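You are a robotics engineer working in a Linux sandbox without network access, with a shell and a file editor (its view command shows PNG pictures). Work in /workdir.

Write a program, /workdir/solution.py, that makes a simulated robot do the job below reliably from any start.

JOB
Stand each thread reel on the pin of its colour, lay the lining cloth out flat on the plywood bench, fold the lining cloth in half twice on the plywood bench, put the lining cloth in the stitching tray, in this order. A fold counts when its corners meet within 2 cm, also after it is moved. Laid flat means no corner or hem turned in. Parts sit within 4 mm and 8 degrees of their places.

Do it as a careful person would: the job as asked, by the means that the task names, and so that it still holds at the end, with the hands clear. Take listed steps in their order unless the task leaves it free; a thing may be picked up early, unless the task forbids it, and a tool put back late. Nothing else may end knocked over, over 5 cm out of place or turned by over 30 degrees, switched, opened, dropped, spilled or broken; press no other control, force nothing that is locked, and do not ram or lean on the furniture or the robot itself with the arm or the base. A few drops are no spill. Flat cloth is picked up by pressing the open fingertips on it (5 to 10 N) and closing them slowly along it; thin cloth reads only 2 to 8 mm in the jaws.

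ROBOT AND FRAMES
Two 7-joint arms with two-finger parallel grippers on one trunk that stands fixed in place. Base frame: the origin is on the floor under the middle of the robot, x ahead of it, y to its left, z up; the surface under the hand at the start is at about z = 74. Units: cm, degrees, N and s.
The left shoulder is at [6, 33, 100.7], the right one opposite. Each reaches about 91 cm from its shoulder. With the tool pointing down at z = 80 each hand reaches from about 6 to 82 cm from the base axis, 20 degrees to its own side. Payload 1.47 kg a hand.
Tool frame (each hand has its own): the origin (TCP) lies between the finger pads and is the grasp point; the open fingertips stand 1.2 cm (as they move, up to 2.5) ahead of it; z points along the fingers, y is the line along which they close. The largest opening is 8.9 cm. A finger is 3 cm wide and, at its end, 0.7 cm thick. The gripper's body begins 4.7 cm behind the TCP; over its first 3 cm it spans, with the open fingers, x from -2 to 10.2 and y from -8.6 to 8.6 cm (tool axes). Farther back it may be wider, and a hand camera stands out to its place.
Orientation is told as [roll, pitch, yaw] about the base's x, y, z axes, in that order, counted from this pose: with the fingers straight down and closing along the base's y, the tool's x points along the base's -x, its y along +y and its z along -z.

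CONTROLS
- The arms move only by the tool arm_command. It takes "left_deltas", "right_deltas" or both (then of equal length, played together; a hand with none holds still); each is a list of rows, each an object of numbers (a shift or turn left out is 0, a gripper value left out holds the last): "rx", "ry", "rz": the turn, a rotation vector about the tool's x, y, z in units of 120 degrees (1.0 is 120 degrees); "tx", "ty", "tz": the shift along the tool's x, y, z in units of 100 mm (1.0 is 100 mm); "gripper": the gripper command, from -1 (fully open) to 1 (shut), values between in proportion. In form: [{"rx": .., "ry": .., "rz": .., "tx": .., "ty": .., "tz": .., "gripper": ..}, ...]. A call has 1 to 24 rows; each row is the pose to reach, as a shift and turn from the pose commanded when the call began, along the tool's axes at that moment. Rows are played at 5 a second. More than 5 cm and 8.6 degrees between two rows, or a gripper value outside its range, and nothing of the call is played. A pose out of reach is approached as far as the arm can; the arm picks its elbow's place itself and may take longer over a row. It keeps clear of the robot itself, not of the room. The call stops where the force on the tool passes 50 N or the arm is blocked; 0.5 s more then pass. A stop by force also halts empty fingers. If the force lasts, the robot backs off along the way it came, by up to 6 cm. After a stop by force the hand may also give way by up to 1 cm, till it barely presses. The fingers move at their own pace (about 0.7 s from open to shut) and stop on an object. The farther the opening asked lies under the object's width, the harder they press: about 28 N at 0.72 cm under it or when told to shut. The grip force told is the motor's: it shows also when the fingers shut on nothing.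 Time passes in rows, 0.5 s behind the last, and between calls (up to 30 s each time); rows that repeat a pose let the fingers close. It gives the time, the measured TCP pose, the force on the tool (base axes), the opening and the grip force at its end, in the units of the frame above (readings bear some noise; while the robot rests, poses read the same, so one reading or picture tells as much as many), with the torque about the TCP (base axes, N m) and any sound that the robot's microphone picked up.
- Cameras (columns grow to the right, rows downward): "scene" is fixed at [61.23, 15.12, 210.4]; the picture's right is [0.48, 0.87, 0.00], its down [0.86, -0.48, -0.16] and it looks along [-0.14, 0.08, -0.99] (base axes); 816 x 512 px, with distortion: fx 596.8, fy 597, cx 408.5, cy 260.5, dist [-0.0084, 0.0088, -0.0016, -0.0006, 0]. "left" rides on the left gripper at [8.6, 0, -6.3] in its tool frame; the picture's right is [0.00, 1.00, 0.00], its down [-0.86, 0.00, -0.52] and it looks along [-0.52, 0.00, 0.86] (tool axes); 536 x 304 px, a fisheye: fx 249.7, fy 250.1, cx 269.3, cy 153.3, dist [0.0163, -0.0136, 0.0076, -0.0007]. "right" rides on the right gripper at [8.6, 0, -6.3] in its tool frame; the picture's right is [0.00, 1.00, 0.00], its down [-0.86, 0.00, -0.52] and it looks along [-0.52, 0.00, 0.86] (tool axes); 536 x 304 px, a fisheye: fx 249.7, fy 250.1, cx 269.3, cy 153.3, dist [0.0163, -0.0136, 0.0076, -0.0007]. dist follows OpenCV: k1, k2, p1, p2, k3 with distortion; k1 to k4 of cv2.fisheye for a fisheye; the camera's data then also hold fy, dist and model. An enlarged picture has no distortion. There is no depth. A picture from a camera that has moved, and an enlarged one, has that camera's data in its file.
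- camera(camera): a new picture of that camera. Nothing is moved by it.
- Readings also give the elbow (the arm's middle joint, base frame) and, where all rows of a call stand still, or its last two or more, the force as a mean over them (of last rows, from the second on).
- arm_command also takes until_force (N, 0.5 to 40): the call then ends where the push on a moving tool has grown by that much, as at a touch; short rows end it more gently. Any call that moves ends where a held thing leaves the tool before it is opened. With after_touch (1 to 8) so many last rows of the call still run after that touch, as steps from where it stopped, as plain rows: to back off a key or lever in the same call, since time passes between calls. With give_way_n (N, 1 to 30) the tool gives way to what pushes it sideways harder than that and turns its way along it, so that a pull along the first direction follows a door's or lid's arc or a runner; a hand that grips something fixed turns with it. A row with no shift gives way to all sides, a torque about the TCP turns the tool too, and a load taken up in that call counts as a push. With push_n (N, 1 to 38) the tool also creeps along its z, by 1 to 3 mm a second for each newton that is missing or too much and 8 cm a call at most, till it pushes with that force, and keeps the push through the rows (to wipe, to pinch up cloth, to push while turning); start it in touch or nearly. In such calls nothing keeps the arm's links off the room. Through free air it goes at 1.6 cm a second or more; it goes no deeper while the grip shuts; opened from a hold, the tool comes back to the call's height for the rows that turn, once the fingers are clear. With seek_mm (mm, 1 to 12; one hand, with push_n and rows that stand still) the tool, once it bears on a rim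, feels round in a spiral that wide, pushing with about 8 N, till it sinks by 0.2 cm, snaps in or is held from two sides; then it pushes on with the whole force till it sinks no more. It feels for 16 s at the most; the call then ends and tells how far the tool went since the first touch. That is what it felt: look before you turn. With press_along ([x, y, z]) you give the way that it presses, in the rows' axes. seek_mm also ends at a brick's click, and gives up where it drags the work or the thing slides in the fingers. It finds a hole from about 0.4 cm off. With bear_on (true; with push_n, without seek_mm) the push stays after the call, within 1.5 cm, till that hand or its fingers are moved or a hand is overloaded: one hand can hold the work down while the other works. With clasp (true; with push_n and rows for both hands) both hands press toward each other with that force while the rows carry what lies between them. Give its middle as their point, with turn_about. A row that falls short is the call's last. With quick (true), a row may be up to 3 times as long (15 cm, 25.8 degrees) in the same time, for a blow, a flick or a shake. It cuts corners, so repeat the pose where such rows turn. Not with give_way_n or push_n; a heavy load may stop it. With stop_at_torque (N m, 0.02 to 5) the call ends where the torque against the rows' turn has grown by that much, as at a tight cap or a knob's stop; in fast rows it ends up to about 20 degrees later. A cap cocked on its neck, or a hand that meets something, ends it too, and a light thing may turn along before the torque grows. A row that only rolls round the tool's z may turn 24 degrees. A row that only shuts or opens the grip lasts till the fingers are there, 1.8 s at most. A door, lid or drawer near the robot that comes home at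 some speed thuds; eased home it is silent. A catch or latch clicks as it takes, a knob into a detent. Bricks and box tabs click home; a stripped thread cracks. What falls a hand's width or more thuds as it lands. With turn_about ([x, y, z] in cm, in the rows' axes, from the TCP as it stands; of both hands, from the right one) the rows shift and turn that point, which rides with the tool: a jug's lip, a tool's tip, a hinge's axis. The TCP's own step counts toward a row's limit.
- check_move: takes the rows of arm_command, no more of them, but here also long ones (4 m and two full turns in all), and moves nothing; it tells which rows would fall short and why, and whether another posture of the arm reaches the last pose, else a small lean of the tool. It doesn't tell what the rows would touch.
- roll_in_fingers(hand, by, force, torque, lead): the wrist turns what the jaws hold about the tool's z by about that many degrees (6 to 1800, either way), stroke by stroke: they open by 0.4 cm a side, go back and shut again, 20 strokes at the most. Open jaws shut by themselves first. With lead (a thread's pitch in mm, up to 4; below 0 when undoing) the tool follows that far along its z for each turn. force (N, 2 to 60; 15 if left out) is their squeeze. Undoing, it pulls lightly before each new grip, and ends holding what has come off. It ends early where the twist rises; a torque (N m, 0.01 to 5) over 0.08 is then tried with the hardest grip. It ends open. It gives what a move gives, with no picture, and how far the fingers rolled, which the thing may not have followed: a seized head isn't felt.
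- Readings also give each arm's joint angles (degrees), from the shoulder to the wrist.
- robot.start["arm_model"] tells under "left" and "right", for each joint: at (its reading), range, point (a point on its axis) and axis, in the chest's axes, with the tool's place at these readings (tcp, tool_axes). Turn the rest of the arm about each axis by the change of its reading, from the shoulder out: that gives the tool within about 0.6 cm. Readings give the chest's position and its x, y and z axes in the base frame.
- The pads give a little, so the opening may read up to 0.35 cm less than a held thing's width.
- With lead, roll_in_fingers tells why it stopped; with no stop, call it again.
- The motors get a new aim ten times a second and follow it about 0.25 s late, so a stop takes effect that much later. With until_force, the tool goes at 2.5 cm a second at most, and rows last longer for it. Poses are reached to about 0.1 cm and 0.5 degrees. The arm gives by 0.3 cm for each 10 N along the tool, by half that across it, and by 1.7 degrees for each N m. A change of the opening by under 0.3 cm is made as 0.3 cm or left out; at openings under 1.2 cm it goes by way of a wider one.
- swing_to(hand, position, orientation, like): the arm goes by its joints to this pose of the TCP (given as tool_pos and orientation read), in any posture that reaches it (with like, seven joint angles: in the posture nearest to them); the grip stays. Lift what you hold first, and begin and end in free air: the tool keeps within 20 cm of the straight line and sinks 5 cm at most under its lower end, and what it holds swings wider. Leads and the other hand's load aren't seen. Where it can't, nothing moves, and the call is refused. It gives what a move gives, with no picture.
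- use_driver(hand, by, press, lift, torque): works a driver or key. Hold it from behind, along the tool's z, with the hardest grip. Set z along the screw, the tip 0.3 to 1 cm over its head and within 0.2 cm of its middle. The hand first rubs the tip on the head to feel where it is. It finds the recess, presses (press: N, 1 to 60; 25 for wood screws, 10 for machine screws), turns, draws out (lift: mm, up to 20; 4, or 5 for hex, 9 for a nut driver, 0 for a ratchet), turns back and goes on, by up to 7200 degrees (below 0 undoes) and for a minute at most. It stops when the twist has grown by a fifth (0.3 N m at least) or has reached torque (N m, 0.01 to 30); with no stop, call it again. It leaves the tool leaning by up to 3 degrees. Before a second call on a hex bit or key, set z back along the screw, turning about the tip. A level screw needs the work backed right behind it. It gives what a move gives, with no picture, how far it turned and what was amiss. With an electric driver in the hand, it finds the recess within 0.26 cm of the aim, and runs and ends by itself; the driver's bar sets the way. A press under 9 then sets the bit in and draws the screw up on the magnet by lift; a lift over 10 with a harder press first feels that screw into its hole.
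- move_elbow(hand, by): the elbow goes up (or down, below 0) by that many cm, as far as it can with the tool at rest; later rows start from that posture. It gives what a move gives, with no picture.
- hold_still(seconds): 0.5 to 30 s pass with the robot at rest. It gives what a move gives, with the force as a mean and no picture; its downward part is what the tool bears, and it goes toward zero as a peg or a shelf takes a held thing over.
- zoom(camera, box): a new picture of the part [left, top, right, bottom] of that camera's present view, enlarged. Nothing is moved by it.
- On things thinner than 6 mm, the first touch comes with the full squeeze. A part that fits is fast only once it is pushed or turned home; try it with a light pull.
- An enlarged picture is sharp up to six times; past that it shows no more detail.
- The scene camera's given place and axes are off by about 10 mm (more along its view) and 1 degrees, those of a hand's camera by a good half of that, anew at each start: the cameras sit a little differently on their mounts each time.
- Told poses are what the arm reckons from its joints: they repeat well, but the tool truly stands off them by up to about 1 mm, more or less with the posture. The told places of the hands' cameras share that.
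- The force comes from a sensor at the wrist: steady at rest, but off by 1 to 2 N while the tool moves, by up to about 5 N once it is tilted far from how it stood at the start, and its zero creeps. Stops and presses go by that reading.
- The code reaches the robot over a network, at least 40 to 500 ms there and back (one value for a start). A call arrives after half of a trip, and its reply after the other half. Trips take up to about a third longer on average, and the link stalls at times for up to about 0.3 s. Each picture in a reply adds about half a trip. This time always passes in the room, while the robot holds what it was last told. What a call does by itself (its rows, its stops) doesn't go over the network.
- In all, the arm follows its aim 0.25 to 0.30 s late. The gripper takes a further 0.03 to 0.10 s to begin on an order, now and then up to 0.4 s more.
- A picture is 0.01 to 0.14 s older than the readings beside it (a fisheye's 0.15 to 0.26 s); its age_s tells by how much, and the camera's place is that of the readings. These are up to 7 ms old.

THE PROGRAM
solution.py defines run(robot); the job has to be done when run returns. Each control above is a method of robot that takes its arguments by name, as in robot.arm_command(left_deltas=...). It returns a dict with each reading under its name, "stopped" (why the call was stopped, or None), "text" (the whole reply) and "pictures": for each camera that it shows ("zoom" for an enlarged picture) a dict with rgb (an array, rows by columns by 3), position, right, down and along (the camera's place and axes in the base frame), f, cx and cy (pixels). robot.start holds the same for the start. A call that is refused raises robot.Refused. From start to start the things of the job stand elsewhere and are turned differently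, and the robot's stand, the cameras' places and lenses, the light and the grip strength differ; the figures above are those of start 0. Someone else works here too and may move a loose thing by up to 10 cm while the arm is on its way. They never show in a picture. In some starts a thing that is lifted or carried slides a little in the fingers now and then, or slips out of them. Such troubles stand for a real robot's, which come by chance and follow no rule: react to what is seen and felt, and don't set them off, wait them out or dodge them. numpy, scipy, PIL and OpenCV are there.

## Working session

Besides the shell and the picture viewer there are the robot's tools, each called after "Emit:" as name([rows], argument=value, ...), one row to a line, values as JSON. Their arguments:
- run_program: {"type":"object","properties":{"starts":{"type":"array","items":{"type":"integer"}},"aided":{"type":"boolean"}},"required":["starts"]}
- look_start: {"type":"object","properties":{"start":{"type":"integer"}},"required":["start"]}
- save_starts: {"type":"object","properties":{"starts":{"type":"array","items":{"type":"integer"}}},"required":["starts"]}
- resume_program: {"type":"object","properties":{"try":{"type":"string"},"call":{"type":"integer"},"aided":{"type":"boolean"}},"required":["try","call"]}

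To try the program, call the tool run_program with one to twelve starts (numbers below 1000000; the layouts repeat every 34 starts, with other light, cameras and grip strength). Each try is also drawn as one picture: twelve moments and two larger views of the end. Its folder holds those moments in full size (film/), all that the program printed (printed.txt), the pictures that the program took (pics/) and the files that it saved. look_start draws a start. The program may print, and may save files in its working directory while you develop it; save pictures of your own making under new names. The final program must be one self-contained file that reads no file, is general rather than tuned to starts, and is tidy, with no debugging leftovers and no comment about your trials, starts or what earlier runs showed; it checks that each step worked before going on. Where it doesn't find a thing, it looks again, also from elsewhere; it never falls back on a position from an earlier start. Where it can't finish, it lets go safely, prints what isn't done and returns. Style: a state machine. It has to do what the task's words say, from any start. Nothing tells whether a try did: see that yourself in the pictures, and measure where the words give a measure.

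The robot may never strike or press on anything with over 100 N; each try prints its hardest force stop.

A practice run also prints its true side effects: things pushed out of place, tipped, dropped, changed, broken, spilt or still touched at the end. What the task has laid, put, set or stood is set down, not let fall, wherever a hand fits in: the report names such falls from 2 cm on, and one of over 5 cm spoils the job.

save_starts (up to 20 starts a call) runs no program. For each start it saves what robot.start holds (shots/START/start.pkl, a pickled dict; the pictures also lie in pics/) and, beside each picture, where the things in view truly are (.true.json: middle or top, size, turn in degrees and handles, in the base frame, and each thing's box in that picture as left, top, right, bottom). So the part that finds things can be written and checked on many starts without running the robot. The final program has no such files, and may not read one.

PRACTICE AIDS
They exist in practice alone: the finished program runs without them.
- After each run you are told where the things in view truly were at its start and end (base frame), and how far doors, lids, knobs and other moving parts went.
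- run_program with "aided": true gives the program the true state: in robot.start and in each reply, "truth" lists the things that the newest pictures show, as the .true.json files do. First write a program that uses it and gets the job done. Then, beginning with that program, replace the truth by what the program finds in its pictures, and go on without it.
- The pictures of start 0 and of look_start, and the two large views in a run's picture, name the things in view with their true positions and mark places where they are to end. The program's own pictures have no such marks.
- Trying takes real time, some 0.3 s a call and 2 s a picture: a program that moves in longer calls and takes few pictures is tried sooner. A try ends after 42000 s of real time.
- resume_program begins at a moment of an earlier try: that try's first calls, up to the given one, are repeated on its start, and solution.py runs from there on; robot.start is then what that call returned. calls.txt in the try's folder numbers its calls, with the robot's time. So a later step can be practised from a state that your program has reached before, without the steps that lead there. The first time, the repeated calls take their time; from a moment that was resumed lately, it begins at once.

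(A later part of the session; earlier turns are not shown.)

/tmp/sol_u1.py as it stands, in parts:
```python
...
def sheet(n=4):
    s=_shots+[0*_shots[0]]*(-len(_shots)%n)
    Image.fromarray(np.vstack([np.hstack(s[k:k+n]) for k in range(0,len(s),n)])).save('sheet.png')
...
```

```bash
cd /workdir; python - <<'E'
from PIL import Image
a=[Image.open(f'runs/{d}/sheet.png') for d in('075_start9','076_start32')]
im=Image.new('RGB',(1600,sum(i.height for i in a))); y=0
for i in a: im.paste(i,(0,y)); y+=i.height
im.save('tmp/a.png')
E
awk '/STATE push_to_edge/{f=1} f' runs/075_start9/log.txt | grep -vE "camera|zoom|swing|LOOK" | sed -E 's/\[[0-9.]+s real [0-9]+ cpu [0-9]+\]//; s/ T\[.*//' | cut -c1-150 | sed -n '7,13p;22,27p;48,80p'
```

```text
      C 28.9,-16.4,74.2 29.2,-16.4,74.6 28.7,-16.4,74.1 29.2,-16.0,74.2 0.26 76.4
  #34  arm_c  L [32.94  3.   75.84] h-90 l[1. 0.] w8.45 F[2.2 0.  5.4]
      C 28.0,-17.5,74.2 28.2,-17.2,74.7 27.8,-17.4,74.1 28.2,-17.0,74.2 0.25 76.0
  #35  arm_c  L [32.48  3.13 85.95] h-90 l[-0.  0.] w8.36 F[-0.1  0.2 -0.2]
        stopped in row 3 (left hand): the held thing left the tool; the commanded pose is now the measured one
      C 28.0,-17.5,74.2 28.2,-17.2,74.7 27.8,-17.4,74.1 28.2,-17.0,74.2 0.26 75.4
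  #36  arm_c  L [32.53  3.03 91.02] h-90 l[-0.  0.] w8.36 F[ 0.   0.3 -0.2]
  #44  arm_c  L [33.62  3.18 75.8 ] h-85 l[ 0. -0.] w8.51 F[-0.9  1.5  8.9]
      C 28.0,-17.5,74.2 28.2,-17.2,74.7 27.8,-17.4,74.1 28.2,-17.0,74.2 0.25 75.8
  #45  arm_c  L [31.31  2.81 75.87] h-85 l[ 0. -0.] w8.45 F[2.3 0.3 5.4]
      C 27.8,-18.0,74.2 27.9,-17.7,74.7 27.6,-18.0,74.1 28.0,-17.5,74.2 0.25 76.0
  #46  arm_c  L [30.89  2.9  85.07] h-85 l[-1.  0.] w8.36 F[ 0.2  0.3 -0.5]
        stopped in row 3 (left hand): the held thing left the tool; the commanded pose is now the measured one
STATE push_to_edge
STATE put_in_tray
  #64  arm_c  R [26.02 -7.06 82.64] h106 l[21. -1.] w4.51 F[-0.2  0.1 -0.3]
      C 26.7,-13.1,74.2 26.7,-12.8,74.7 26.5,-13.0,74.1 26.8,-12.6,74.2 0.25 75.4
  #65  arm_c {'until_force': 15.0} R [25.19 -7.02 77.35] h106 l[21. -1.] w4.51 F[ 0.1 -0.2 -0.3]
      C 26.7,-13.1,74.2 26.7,-12.8,74.7 26.5,-13.0,74.1 26.8,-12.6,74.2 0.25 75.4
  #66  arm_c  R [24.87 -7.29 75.68] h106 l[20. -2.] w5.19 F[-26.6  -7.   21.1]
      C 26.7,-13.1,74.2 26.7,-12.8,74.7 26.5,-13.0,74.1 26.8,-12.6,74.2 0.25 75.4
  #67  arm_c  R [28.08 -6.28 77.16] h106 l[ 2. -7.] w0.4 F[ 0.4 -0.9  2.3]
      C 27.2,-11.3,74.3 26.7,-10.3,74.3 26.8,-13.0,74.1 27.1,-12.5,74.2 0.25 77.2
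  PINCH right spot [28.83 -6.44] in 16 ridge True open 4.51052457977236 F 6.0 h106 lean [ 2. -7.] -> w 0.4
  TRAIL hands 1 dir -74 run 24 right [ 55.69 -42.18  75.68] h16 l[-7. -2.]
  #68  arm_c  R [ 49.67 -19.51  93.55] h16 l[-7. -2.] w0.2 F[-0.2  0.1 -0.5]
      C 44.5,-18.0,90.4 45.7,-18.4,90.3 27.7,-14.1,75.6 28.6,-13.6,74.9 0.21 93.6
  #69  arm_c  R [ 49.58 -19.46  93.08] h16 l[-6. -2.] w0.2 F[ 0.   0.1 -0.4]
      C 44.5,-18.2,89.7 45.6,-18.4,89.8 27.7,-14.1,75.6 28.6,-13.6,74.9 0.22 93.2
  #70  arm_c  R [ 55.23 -39.67  81.04] h15 l[-7. -2.] w0.2 F[ 0.   0.2 -0.4]
      C 50.6,-39.6,77.1 51.3,-38.6,77.8 31.5,-19.5,74.7 31.4,-18.2,74.1 0.34 81.1
  #71  arm_c {'until_force': 15.0} R [ 55.99 -42.07  78.03] h15 l[-7. -2.] w0.2 F[-0.4  0.3  0.4]
      C 50.6,-41.8,75.3 52.0,-41.0,75.0 33.0,-21.6,74.8 32.9,-19.9,74.1 0.34 78.4
  #72  arm_c  R [ 56.39 -43.82  77.94] h16 l[-7. -2.] w4.95 F[0.1 0.  0. ]
      C 50.6,-42.0,75.1 52.5,-46.8,76.3 32.9,-21.6,74.9 32.9,-19.9,74.1 0.35 78.5
  #73  arm_c  R [ 56.38 -43.77  91.  ] h16 l[-7. -2.] w4.95 F[-0.1 -0.2 -0.7]
      C 50.5,-42.0,75.1 52.5,-46.8,76.4 32.9,-21.6,74.9 32.9,-19.9,74.1 0.36 78.3
STATE look_at_cloth
NOTE put_in_tray S 33.4 50.5,-42.0,75.1 52.5,-46.8,76.4 32.9,-21.6,74.9 32.9,-19.9,74.1 78.3 [7.96, 4.95]
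```

View /workdir/tmp/a.png

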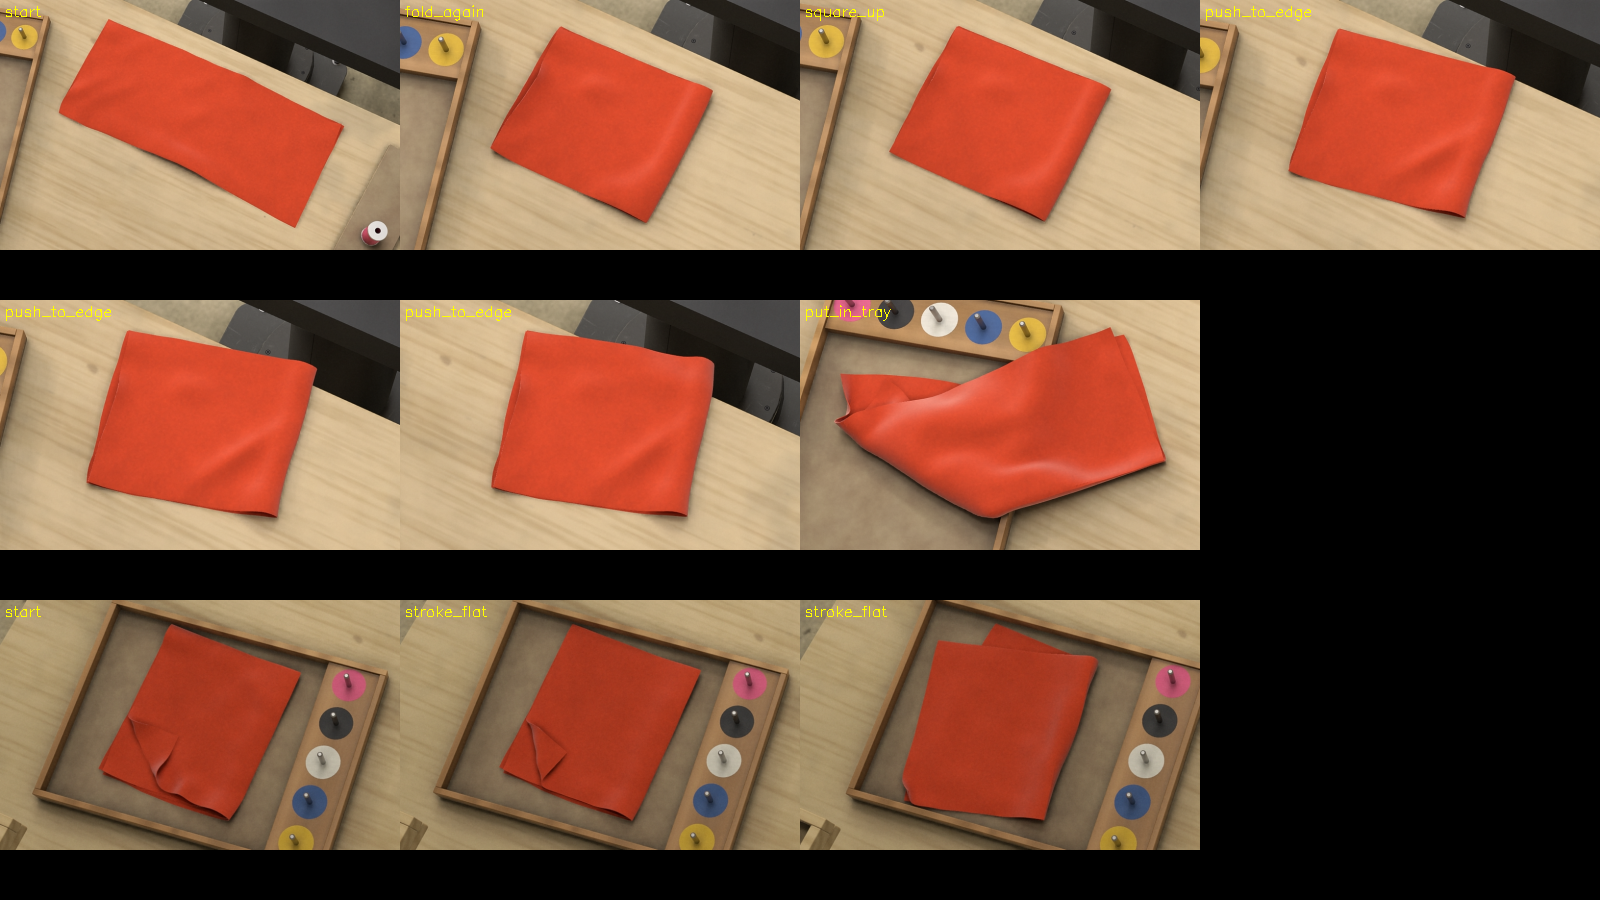

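```bash
cd /workdir; python dev/folds.py 055,056,034,035 | grep -o "D#[^|]*" | cut -c1-90 | head -20; echo; sed -n '/def drag_to_tray/,/def recover_cloth/p' old/src_056/h_cloth.py | cut -c1-190; cat exp/v1.py exp/v2.py exp/v3.py exp/v4.py | cut -c1-220; for r in 065 066 067 068 069; do echo "== $r"; grep -hE "NOTE|PINCH" runs/${r}_start54/log.txt | sed -E 's/spot \[[^]]*\] //; s/lean \[[^]]*\] //; s/ridge (True|False) //' | cut -c1-120 | head -12; done
```

```text
D#209 r in100 l0 w0.3 406 u0.9 S2.9
D#187 l in91 l0 w0.27 411 u0.8 S-1.0
D#192 r in88 l0 w0.28 391 u1.4 S2.1
D#220 r in178 l0 w0.33 331 u1.6 S3.8 
D#340 r in-114 l0 w0.41 333 u1.7 S9.0
D#358 r in-168 l0 w0.48 388 u1.7 S4.4
D#184 r in178 l0 w0.39 320 u1.2 S3.4
D#148 r in-173 l0 w0.53 347 u1.1 S6.8 
D#247 r in98 l0 w0.39 323 u2.6 S2.1
D#332 r in89 l0 w0.56 381 u0.5 S1.9
D#240 r in93 l0 w1.41 400 u0.5 S1.9
D#250 l in88 l7 w0.32 385 u1.0 S2.6
D#282 r in90 l0 w1.21 364 u0.5 S1.2
D#223 r in91 l0 w0.67 399 u0.4 S1.7
D#208 r in91 l0 w0.65 406 u0.9 S3.7

    def drag_to_tray(self):
        """Drags the folded cloth by its last fold, so that it hangs no more than the rim demands."""
        corners = self.cloth.corners
        routes = self.drag_routes(corners, int(np.argmax(side_middles(corners) @ self.crease)))
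        if not routes:
            return self.lift_cloth
        if not self.take(routes):
            raise Setback("the lining cloth is not in the fingers")
        up, *along, down, opened, _ = legs(routes, 2)
        self.body.move({**up, "speed": 6.0}, *along, speed=9.0)
        self.body.move(down, until_force=TOUCH)
        self.release(down, opened, 5.0)
        return self.look_at_cloth

    def recover_cloth(self):
def step(j,state,tag):
    nxt=j.enter(state); return nxt
def look(j,tag):
    nxt=j.enter(j.look_at_cloth); note(j,tag); snap_scene(j,tag); return nxt
def experiment(name,j):
    j.folds=1; j.place.seated=set(); P.update(Q); P['gates']=(.9,2.,3.,3.)
    nxt=look(j,'strip'); j.tries['pinches']=Q.get('first',0)
    for n in range(5):
        if nxt is None or nxt==j.lift_cloth: break
        tag=nxt.__name__; j.enter(nxt); nxt=look(j,tag)
def look(j,tag):
    nxt=j.enter(j.look_at_cloth); note(j,tag); snap_scene(j,tag); return nxt
def experiment(name,j):
    import os
    j.folds=2; j.place.seated=set(); j.crease=way(90.); P['gates']=(.9,2.,3.,3.)
    V=Q['V']; v=V[int(_time.time()*1000)%len(V)] if isinstance(V,list) else V
    P.update(v); log('NOTE',v,os.getcwd())
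    pinch=j.pinch
    def pinched(g):
        pinch(g); h=next(iter(g)); snap(j,h,f'w{j.body.opening(h)}'); note(j,'pinched')
    j.pinch=pinched
    release=j.release
    def released(down,*a):
        h=next(iter(down)); snap(j,h,'down'); note(j,'down'); release(down,*a)
    j.release=released
    nxt=look(j,'packet'); j.enter(nxt); look(j,'tray')
def experiment(name,j):
    j.folds=2; j.place.seated=set(); j.crease=way(90.); P['gates']=(.9,2.,3.,3.); log('NOTE corner',j.place.corner)
    look(j,'packet'); push(j); look(j,'pushed'); scoop(j,**Q); look(j,'tray')
def experiment(name,j):
    j.folds=2; j.place.seated=set(); P['gates']=(.9,2.,3.,3.)
    look(j,'packet'); R=j.push_routes(np.array([0,12.])); log('NOTE pusher',R[0].note[0]); j.slide(R); nxt=look(j,'aside')
    for n in range(5):
        if nxt is None or nxt==j.lift_cloth: break
        tag=nxt.__name__; nxt=j.enter(nxt)
        if nxt==j.look_at_cloth: nxt=look(j,tag)
== 065
NOTE strip S 37.9 37.5,29.1,74.1 37.3,-8.7,74.1 37.4,-8.8,74.1 37.4,28.7,74.1 74.5 [3.46, 3.52]
  PINCH left in -91 open 5.9 F 20.0 h-1 -> w 0.45
NOTE fold_again S 1.2 37.6,-8.9,74.8 37.2,-8.1,74.1 37.3,-8.2,74.1 37.5,-9.2,74.4 75.8 [3.01, 3.52]
NOTE drag_to_tray S 7.2 73.2,2.8,74.2 74.7,-4.2,74.1 74.8,-4.1,74.1 75.4,-3.2,74.6 76.8 [3.01, 7.97]
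  PINCH right in 47 open 8.0 F 20.0 h-43 -> w 0.64
NOTE drag_to_tray S 2.9 60.6,-26.1,75.0 62.8,-28.0,74.7 62.8,-27.9,74.8 62.8,-27.7,75.3 77.5 [3.01, 4.99]
== 066
NOTE {'ddepth': 6.5} /workdir/runs/066_start54
NOTE packet S 1.2 37.6,-8.9,74.8 37.2,-8.1,74.1 37.3,-8.2,74.1 37.5,-9.2,74.4 75.8 [3.01, 3.52]
  PINCH right in -91 open 8.0 F 20.0 h-1 -> w 0.32
NOTE pinched S 1.4 36.2,-6.2,74.5 36.3,-6.4,74.1 36.3,-6.6,74.1 36.3,-7.6,74.4 77.7 [3.01, 0.32]
NOTE down S 4.3 56.6,-25.8,74.9 60.4,-24.1,74.7 60.9,-25.4,74.7 60.4,-24.5,76.0 79.0 [3.01, 0.29]
NOTE tray S 4.4 56.5,-26.2,75.0 60.1,-24.4,74.7 60.8,-25.6,74.7 60.2,-24.7,76.0 79.1 [3.01, 4.96]
== 067
NOTE corner [ 25.  -57.5]
NOTE packet S 1.2 37.6,-8.9,74.8 37.2,-8.1,74.1 37.3,-8.2,74.1 37.5,-9.2,74.4 75.8 [3.01, 3.52]
NOTE pushed S 1.2 24.7,-9.2,74.5 24.3,-8.4,74.1 24.4,-8.5,74.1 24.6,-9.5,74.4 75.8 [8.03, 3.52]
NOTE push 0.0
NOTE upright S 1.1 24.6,-9.0,75.2 24.3,-8.3,74.8 24.3,-8.4,74.9 24.6,-9.3,75.1 75.9 [8.03, 2.72]
NOTE shut S 1.5 26.5,-8.7,76.3 25.6,-7.9,75.6 25.7,-8.1,75.7 26.3,-9.1,76.1 76.9 [8.03, 0.32]
NOTE hang S 7.2 39.4,-6.9,101.5 32.3,-6.6,101.2 32.2,-6.6,101.8 38.6,-8.0,100.8 102.5 [8.03, 0.32]
NOTE in S 1.6 56.2,-39.5,77.5 55.3,-40.6,76.7 55.5,-40.5,77.4 56.6,-39.9,77.3 78.0 [8.03, 0.32]
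NOTE tray S 1.5 55.7,-41.6,75.0 54.8,-42.0,74.7 55.1,-42.1,74.7 56.3,-41.7,74.9 76.5 [8.03, 2.94]
== 068
NOTE packet S 1.2 37.6,-8.9,74.8 37.2,-8.1,74.1 37.3,-8.2,74.1 37.5,-9.2,74.4 75.8 [3.01, 3.52]
NOTE pusher Pinch(spot=array([ 48.28, -11.46]), sweep=array([-1.  , -0.02]), opening=8.0, force=4.0, anchored=False, ste
NOTE aside S 0.5 37.1,3.7,74.5 36.9,3.6,74.1 36.9,3.5,74.1 37.1,3.3,74.4 75.2 [8.03, 3.52]
NOTE push_to_edge S 0.7 26.7,3.0,74.7 26.5,2.9,74.1 26.5,2.8,74.1 26.7,2.6,74.4 75.5 [8.03, 3.52]
NOTE push_to_edge S 0.6 26.6,2.9,74.6 26.4,2.8,74.1 26.4,2.7,74.1 26.6,2.5,74.4 75.7 [8.03, 3.52]
NOTE push_to_edge S 0.6 26.6,2.9,74.6 26.4,2.8,74.1 26.4,2.7,74.1 26.6,2.5,74.4 75.8 [8.03, 3.52]
NOTE push_to_edge S 0.6 26.6,2.9,74.6 26.4,2.8,74.1 26.4,2.7,74.1 26.6,2.5,74.4 75.9 [8.03, 3.52]
NOTE push_to_edge S 0.5 26.6,2.9,74.6 26.4,2.8,74.1 26.5,2.7,74.1 26.6,2.5,74.4 75.8 [8.03, 3.52]
== 069
NOTE packet S 1.2 37.6,-8.9,74.8 37.2,-8.1,74.1 37.3,-8.2,74.1 37.5,-9.2,74.4 75.8 [3.01, 3.52]
NOTE aside S 0.4 37.1,0.1,74.4 37.0,0.0,74.1 37.1,-0.1,74.1 37.2,-0.3,74.3 75.2 [8.03, 3.52]
NOTE push_to_edge S 0.4 25.8,-1.2,74.4 25.7,-1.3,74.1 25.8,-1.4,74.1 25.9,-1.5,74.3 75.2 [8.45, 3.52]
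NOTE push_to_edge S 0.4 25.5,-1.3,74.4 25.5,-1.4,74.1 25.5,-1.5,74.1 25.6,-1.6,74.3 75.2 [8.45, 3.52]
NOTE push_to_edge S 0.4 25.5,-1.3,74.4 25.5,-1.4,74.1 25.5,-1.5,74.1 25.6,-1.7,74.3 75.2 [8.45, 3.52]
NOTE push_to_edge S 0.4 25.5,-1.3,74.4 25.5,-1.4,74.1 25.5,-1.5,74.1 25.6,-1.7,74.3 75.2 [8.45, 3.52]
NOTE push_to_edge S 0.4 25.5,-1.3,74.4 25.5,-1.4,74.1 25.5,-1.5,74.1 25.6,-1.7,74.3 75.2 [8.45, 3.52]
```

```bash
cd /workdir/dev; python lk.py 074 34#63 34#83 34#103 34#125 34#145 34#166 34#187 34#207 34#227 34#247 27#62 27#82 27#97 27#112 27#127 27#147 27#168 9#278 9#296 23#415 23#435 30#278 30#347 30#387 size=260 cols=6; cd ..; for s in 34 27; do grep -E "PINCH|TRAIL|LOOK" runs/074_start$s/log.txt | sed -E 's/ridge False open 5.5 F 10.0 //; s/lean \[[^]]*\] //; s/sides.*//; s/ (left|right) \[.*//' | tr -s ' ' | tr '\n' ' ' | sed 's/LOOK/\n/g' | cut -c1-210 | head -12; done; grep -B14 -m1 "no clear way" runs/074_start34/log.txt | cut -c1-200 | grep -v "^      C"; sed -n '/    def travel/,/    def play/p' src/c_body.py; sed -n '/    def withdraw/,$p' src/c_body.py
```

```text
 
 #42 area 399   PINCH right spot [42.42 28.96] in 44 h-46 -> w 0.2  PINCH left spot [40.62 45.06] in -23 h67 -> w 0.2  TRAIL hands 2 dir -172 run 50  
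 #63 area 962   PINCH right spot [36.69 26.6 ] in 0 h-90 -> w 0.24  PINCH left spot [32.27 53.97] in 14 h104 -> w 0.24  TRAIL hands 2 dir 180 run 50  
 #83 area 1007   PINCH right spot [32.37 28.6 ] in 2 h-88 -> w 0.28  PINCH left spot [32.03 55.78] in 2 h92 -> w 1.24  TRAIL hands 2 dir 180 run 50  
 #103 area 1030   PINCH right spot [32.08 29.59] in -2 h88 -> w 0.32  PINCH left spot [32.04 56.66] in 6 h96 -> w 0.64  TRAIL hands 2 dir -172 run 50  
 #125 area 915   PINCH right spot [38.16 27.18] in 21 h-69 -> w 0.28  PINCH left spot [31.99 54.07] in 14 h104 -> w 1.24  TRAIL hands 2 dir 180 run 46  
 #145 area 1240   PINCH right spot [32.91 28.5 ] in 7 h-83 -> w 0.32  PINCH left spot [31.77 57.74] in 4 h94 -> w 1.28  TRAIL hands 2 dir -172 run 46  
 #166 area 1278   PINCH right spot [35.46 27.48] in 84 h-6 -> w 0.36  PINCH left spot [65.63 31.93] in 120 h30 -> w 0.24  TRAIL hands 2 dir 0 run 46  
 #187 area 1272   PINCH right spot [41.97 27.44] in 21 h-69 -> w 0.28  PINCH left spot [39.01 57.14] in 8 h98 -> w 0.2  TRAIL hands 2 dir -176 run 46  
 #207 area 1401   PINCH right spot [25.64 27.45] in 84 h-6 -> w 0.88  PINCH left spot [56.05 27.37] in 132 h-138 -> w 0.24  TRAIL hands 2 dir 4 run 46  
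 #227 area 1330   PINCH right spot [36.21 23.5 ] in 11 h-79 -> w 0.2  PINCH left spot [31.27 56.38] in 9 h99 -> w 0.24  TRAIL hands 2 dir -176 run 46  
 #247 area 1519   PINCH right spot [60.97 29.37] in 137 h47 -> w 0.24  PINCH left spot [26.54 27.41] in 89 h-1 -> w 0.2  TRAIL hands 2 dir -172 run 46 
 
 #44 area 390   PINCH right spot [41.01 -0.13] in -14 h-104 -> w 0.32  PINCH left spot [52.53 9.66] in -79 h11 -> w 0.19  TRAIL hands 2 dir 180 run 55  
 #62 area 1024   PINCH right spot [31.18 23.14] in -73 h17 -> w 0.32  PINCH left spot [60.87 20.27] in -117 h-27 -> w 0.19  TRAIL hands 2 dir 180 run 51  
 #82 area 998   PINCH left spot [55.38 9.47] in -109 h-19 -> w 0.24  TRAIL hands 1 dir 0 run 55  
 #97 area 646   PINCH left spot [67.67 14.35] in 88 h-2 -> w 0.16  TRAIL hands 1 dir 180 run 55  
 #112 area 416   PINCH left spot [66.61 9.63] in 104 h14 -> w 0.4  TRAIL hands 1 dir 0 run 55  
 #127 area 687   PINCH right spot [67.8 12.93] in 106 h16 -> w 0.4  PINCH left spot [33.46 3.85] in 100 h10 -> w 0.29  TRAIL hands 2 dir 180 run 45  
 #147 area 949   PINCH right spot [54.13 9.31] in 124 h34 -> w 0.24  PINCH left spot [29.5 -5.64] in 120 h30 -> w 0.32  TRAIL hands 2 dir 180 run 51  
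 #168 area 1187   PINCH right spot [62.33 -0.39] in 96 h6 -> w 0.24  PINCH left spot [31.59 -1.5 ] in 84 h-6 -> w 0.19  TRAIL hands 2 dir 180 run 51  
 #187 area 1535   
 #201 area 1611   
 #239 area 1612   PINCH right spot [50.61 -4.02] in -179 ridge True open 5.0 F 10.0 h-89 -> w 0.19  PINCH left spot [49.88 28.98] in -179 ridge True open 5.0 F 10.0 h91 -> w 0.19  TRAIL hands 2 dir -0 run 27  
  TRAIL hands 2 dir -172 run 46 right [36.34 23.53 76.5 ] h-42 l[0. 0.] left [31.6 57.3 76.5] h-82 l[0. 0.]
  #260 [764.8s real 2451 cpu 59] arm_c  L [ 69.52  62.41 120.37] h-84 l[36. 16.] w0.2 F[-1.1 -0.5 -0.1] T[ 0.11 -0.03  0.01] R [ 71.08  26.78 119.5 ] h-45 l[57. 52.] w0.2 F[ 1.  -0.3 -0.1] T[-0.04 -0.
        right hand out of reach, approached as far as the arm can: row 5 (row 5: the arm is stretched; short by 1.6 cm and 2.0 degrees)
  #261 [766.0s real 2455 cpu 59] arm_c  L [ 70.74  62.59 118.88] h-83 l[35. 16.] w0.2 F[-0.9 -0.4 -0.1] T[ 0.09 -0.03  0.  ] R [ 71.23  26.85 119.31] h-45 l[58. 53.] w0.2 F[ 1.2 -0.2 -0.3] T[-0.03 -0.
        right hand out of reach, approached as far as the arm can: row 1 (row 1: the arm is stretched; short by 2.5 cm and 4.0 degrees)
  #262 [789.2s real 2532 cpu 59] arm_c {'until_force': 15.0} L [31.33 57.06 79.07] h-82 l[-0. -0.] w0.2 F[ 0.4 -0.2  0.4] T[-0.01 -0.06 -0.  ] R [36.27 23.44 78.96] h-42 l[-0. -0.] w0.2 F[ 0.3 -0.4  0
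  #263 [791.4s real 2536 cpu 59] arm_c  L [31.39 57.03 79.08] h-82 l[-0. -0.] w6.0 F[0.5 0.  0.3] T[-0.06 -0.03 -0.  ] R [36.23 23.46 78.96] h-42 l[-0. -0.] w6.04 F[0.3 0.  0.5] T[-0.03 -0.05  0.  ]
  #264 [793.7s real 2537 cpu 59] arm_c  L [29.36 56.98 91.04] h-82 l[-0.  0.] w6.0 F[ 0.4 -0.3  0.3] T[-0.04 -0.09  0.01] R [34.26 23.22 90.85] h-42 l[-0.  0.] w6.04 F[0.  0.  0.6] T[-0.02 -0.04  0.  
STATE look_at_cloth
SETBACK no clear way for the left arm
    def travel(self, route, blocks):
        """Swings a hand to the beginning of a route, by way of another posture if need be."""
        hand, arm = route.hand, self.arm[route.hand]
        start, end = self.joints(hand)[None], route.postures[:1]
        direct = self.swing_room(hand, start, end, blocks)[0]
        needed = min(direct[0] - 0.5, direct[-1] - 0.5, 0.0)
        if direct.min() < needed:
            here, there = self.pose(hand), route.keys[0]
            poses = [here.blend(there, t).shifted([ahead, aside, up]) for aside in (0.0, -12.0)
                     for ahead in (0.0, 10.0, -12.0) for up in (4.0, 10.0, -5.0, 18.0) for t in (0.5, 0.0, 1.0)]
            stops, reached = arm.solve(poses * len(SWIVELS), np.repeat(SWIVELS, len(poses)))
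            followed, kept = arm.follow(start.repeat(len(poses), 0), [between([here, pose], [8]) for pose in poses])
            stops, reached = np.vstack([stops, followed[:, -1]]), np.concatenate([reached, kept])
            room = np.minimum(self.swing_room(hand, start, stops, blocks), self.swing_room(hand, stops, end, blocks))
            room = np.where(reached, np.minimum(room.min(1), needed), -np.inf)
            if max(room.max(), direct.min()) < needed - 1.0:
                raise NoWay(f"no clear way for the {hand} arm")
            if room.max() > direct.min():
                self.swing(hand, stops[room.argmax()])
        self.swing(hand, end[0])

    def raise_elbow(self, hand):
        """Brings an elbow that has drifted aside back up; the tool stays where it is."""
        if abs(self.joints(hand)[2]) > 25.0:
            with suppress(self.robot.Refused):
                self.call("move_elbow", hand=hand, by=12.0)

    def withdraw(self, hand, height, blocks):
        """Takes a hand up to a height, by the way that leaves most room."""
        here = self.pose(hand)
        ends = [here.at_height(max(height, here.pos[2])).shifted(by) for by in [(0.0, 0.0), *5.0 * spokes(8)]]
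        starts = np.tile(self.joints(hand), (len(ends), 1))
        postures, kept = self.arm[hand].follow(starts, [between([here, end], [6]) for end in ends])
        room = self.room(hand, postures, self.opening(hand), blocks, self.joints(OTHER[hand]))
        self.attempt({hand: ends[np.argmax(np.minimum(room, 0.0).mean(1) + kept)]}, speed=12.0)

    def play(self, tracks, aims=None, **options):
    def withdraw(self, hand, height, blocks):
        """Takes a hand up to a height, by the way that leaves most room."""
        here = self.pose(hand)
        ends = [here.at_height(max(height, here.pos[2])).shifted(by) for by in [(0.0, 0.0), *5.0 * spokes(8)]]
        starts = np.tile(self.joints(hand), (len(ends), 1))
        postures, kept = self.arm[hand].follow(starts, [between([here, end], [6]) for end in ends])
        room = self.room(hand, postures, self.opening(hand), blocks, self.joints(OTHER[hand]))
        self.attempt({hand: ends[np.argmax(np.minimum(room, 0.0).mean(1) + kept)]}, speed=12.0)

    def play(self, tracks, aims=None, **options):
        """Plays lists of (pose, opening), a list for each hand, and returns the last reply. Hands
        that press on something go on from the aims that they were last given."""
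        count = len(next(iter(tracks.values())))
        aims = aims or {h: self.pose(h) for h in tracks}
        for first in range(0, count, 24):
            rows = {h + "_deltas": self.rows(t[first - 1][0] if first else aims[h], t[first:first + 24])
                    for h, t in tracks.items()}
            reply = self.call("arm_command", **rows, **options)
            if reply["stopped"]:
                break
        return reply

    @staticmethod
    def rows(now, track):
        back = now.axes.T
        rows = []
        for pose, opening in track:
            shift = back @ (pose.pos - now.pos) / 10.0
            turn = Rotation.from_matrix(back @ pose.axes).as_rotvec(degrees=True) / 120.0
            row = dict(zip(("tx", "ty", "tz", "rx", "ry", "rz"), map(float, (*shift, *turn))))
            if opening is not None:
                row["gripper"] = float(np.clip(1.0 - 2.0 * opening / MAX_OPENING, -1.0, 1.0))
            rows.append(row)
        return rows

    def attempt(self, *legs, speed=22.0, **options):
        """Goes through legs and returns the last reply. A leg maps hands to poses and may hold
        "speed" (cm/s), "open" (hands to openings) and "wait" (seconds at its end)."""
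        hands = [h for h in HANDS if any(h in leg or h in leg.get("open", {}) for leg in legs)]
        last = {h: self.pose(h) for h in hands}
        tracks = {h: [] for h in hands}
        for leg in legs:
            goal = {h: leg.get(h, last[h]) for h in hands}
            count = max(steps_needed(last[h], goal[h], leg.get("speed", speed) / 5.0, 7.5) for h in hands)
            for h in hands:
                poses = between([last[h], goal[h]], [count]) + [goal[h]] * round(5 * leg.get("wait", 0))
                tracks[h] += [(pose, leg.get("open", {}).get(h)) for pose in poses]
            last = goal
        return self.play(tracks, **options)

    def move(self, *legs, **options):
        """The same for a move that must not be stopped."""
        self.check(self.attempt(*legs, **options))
```

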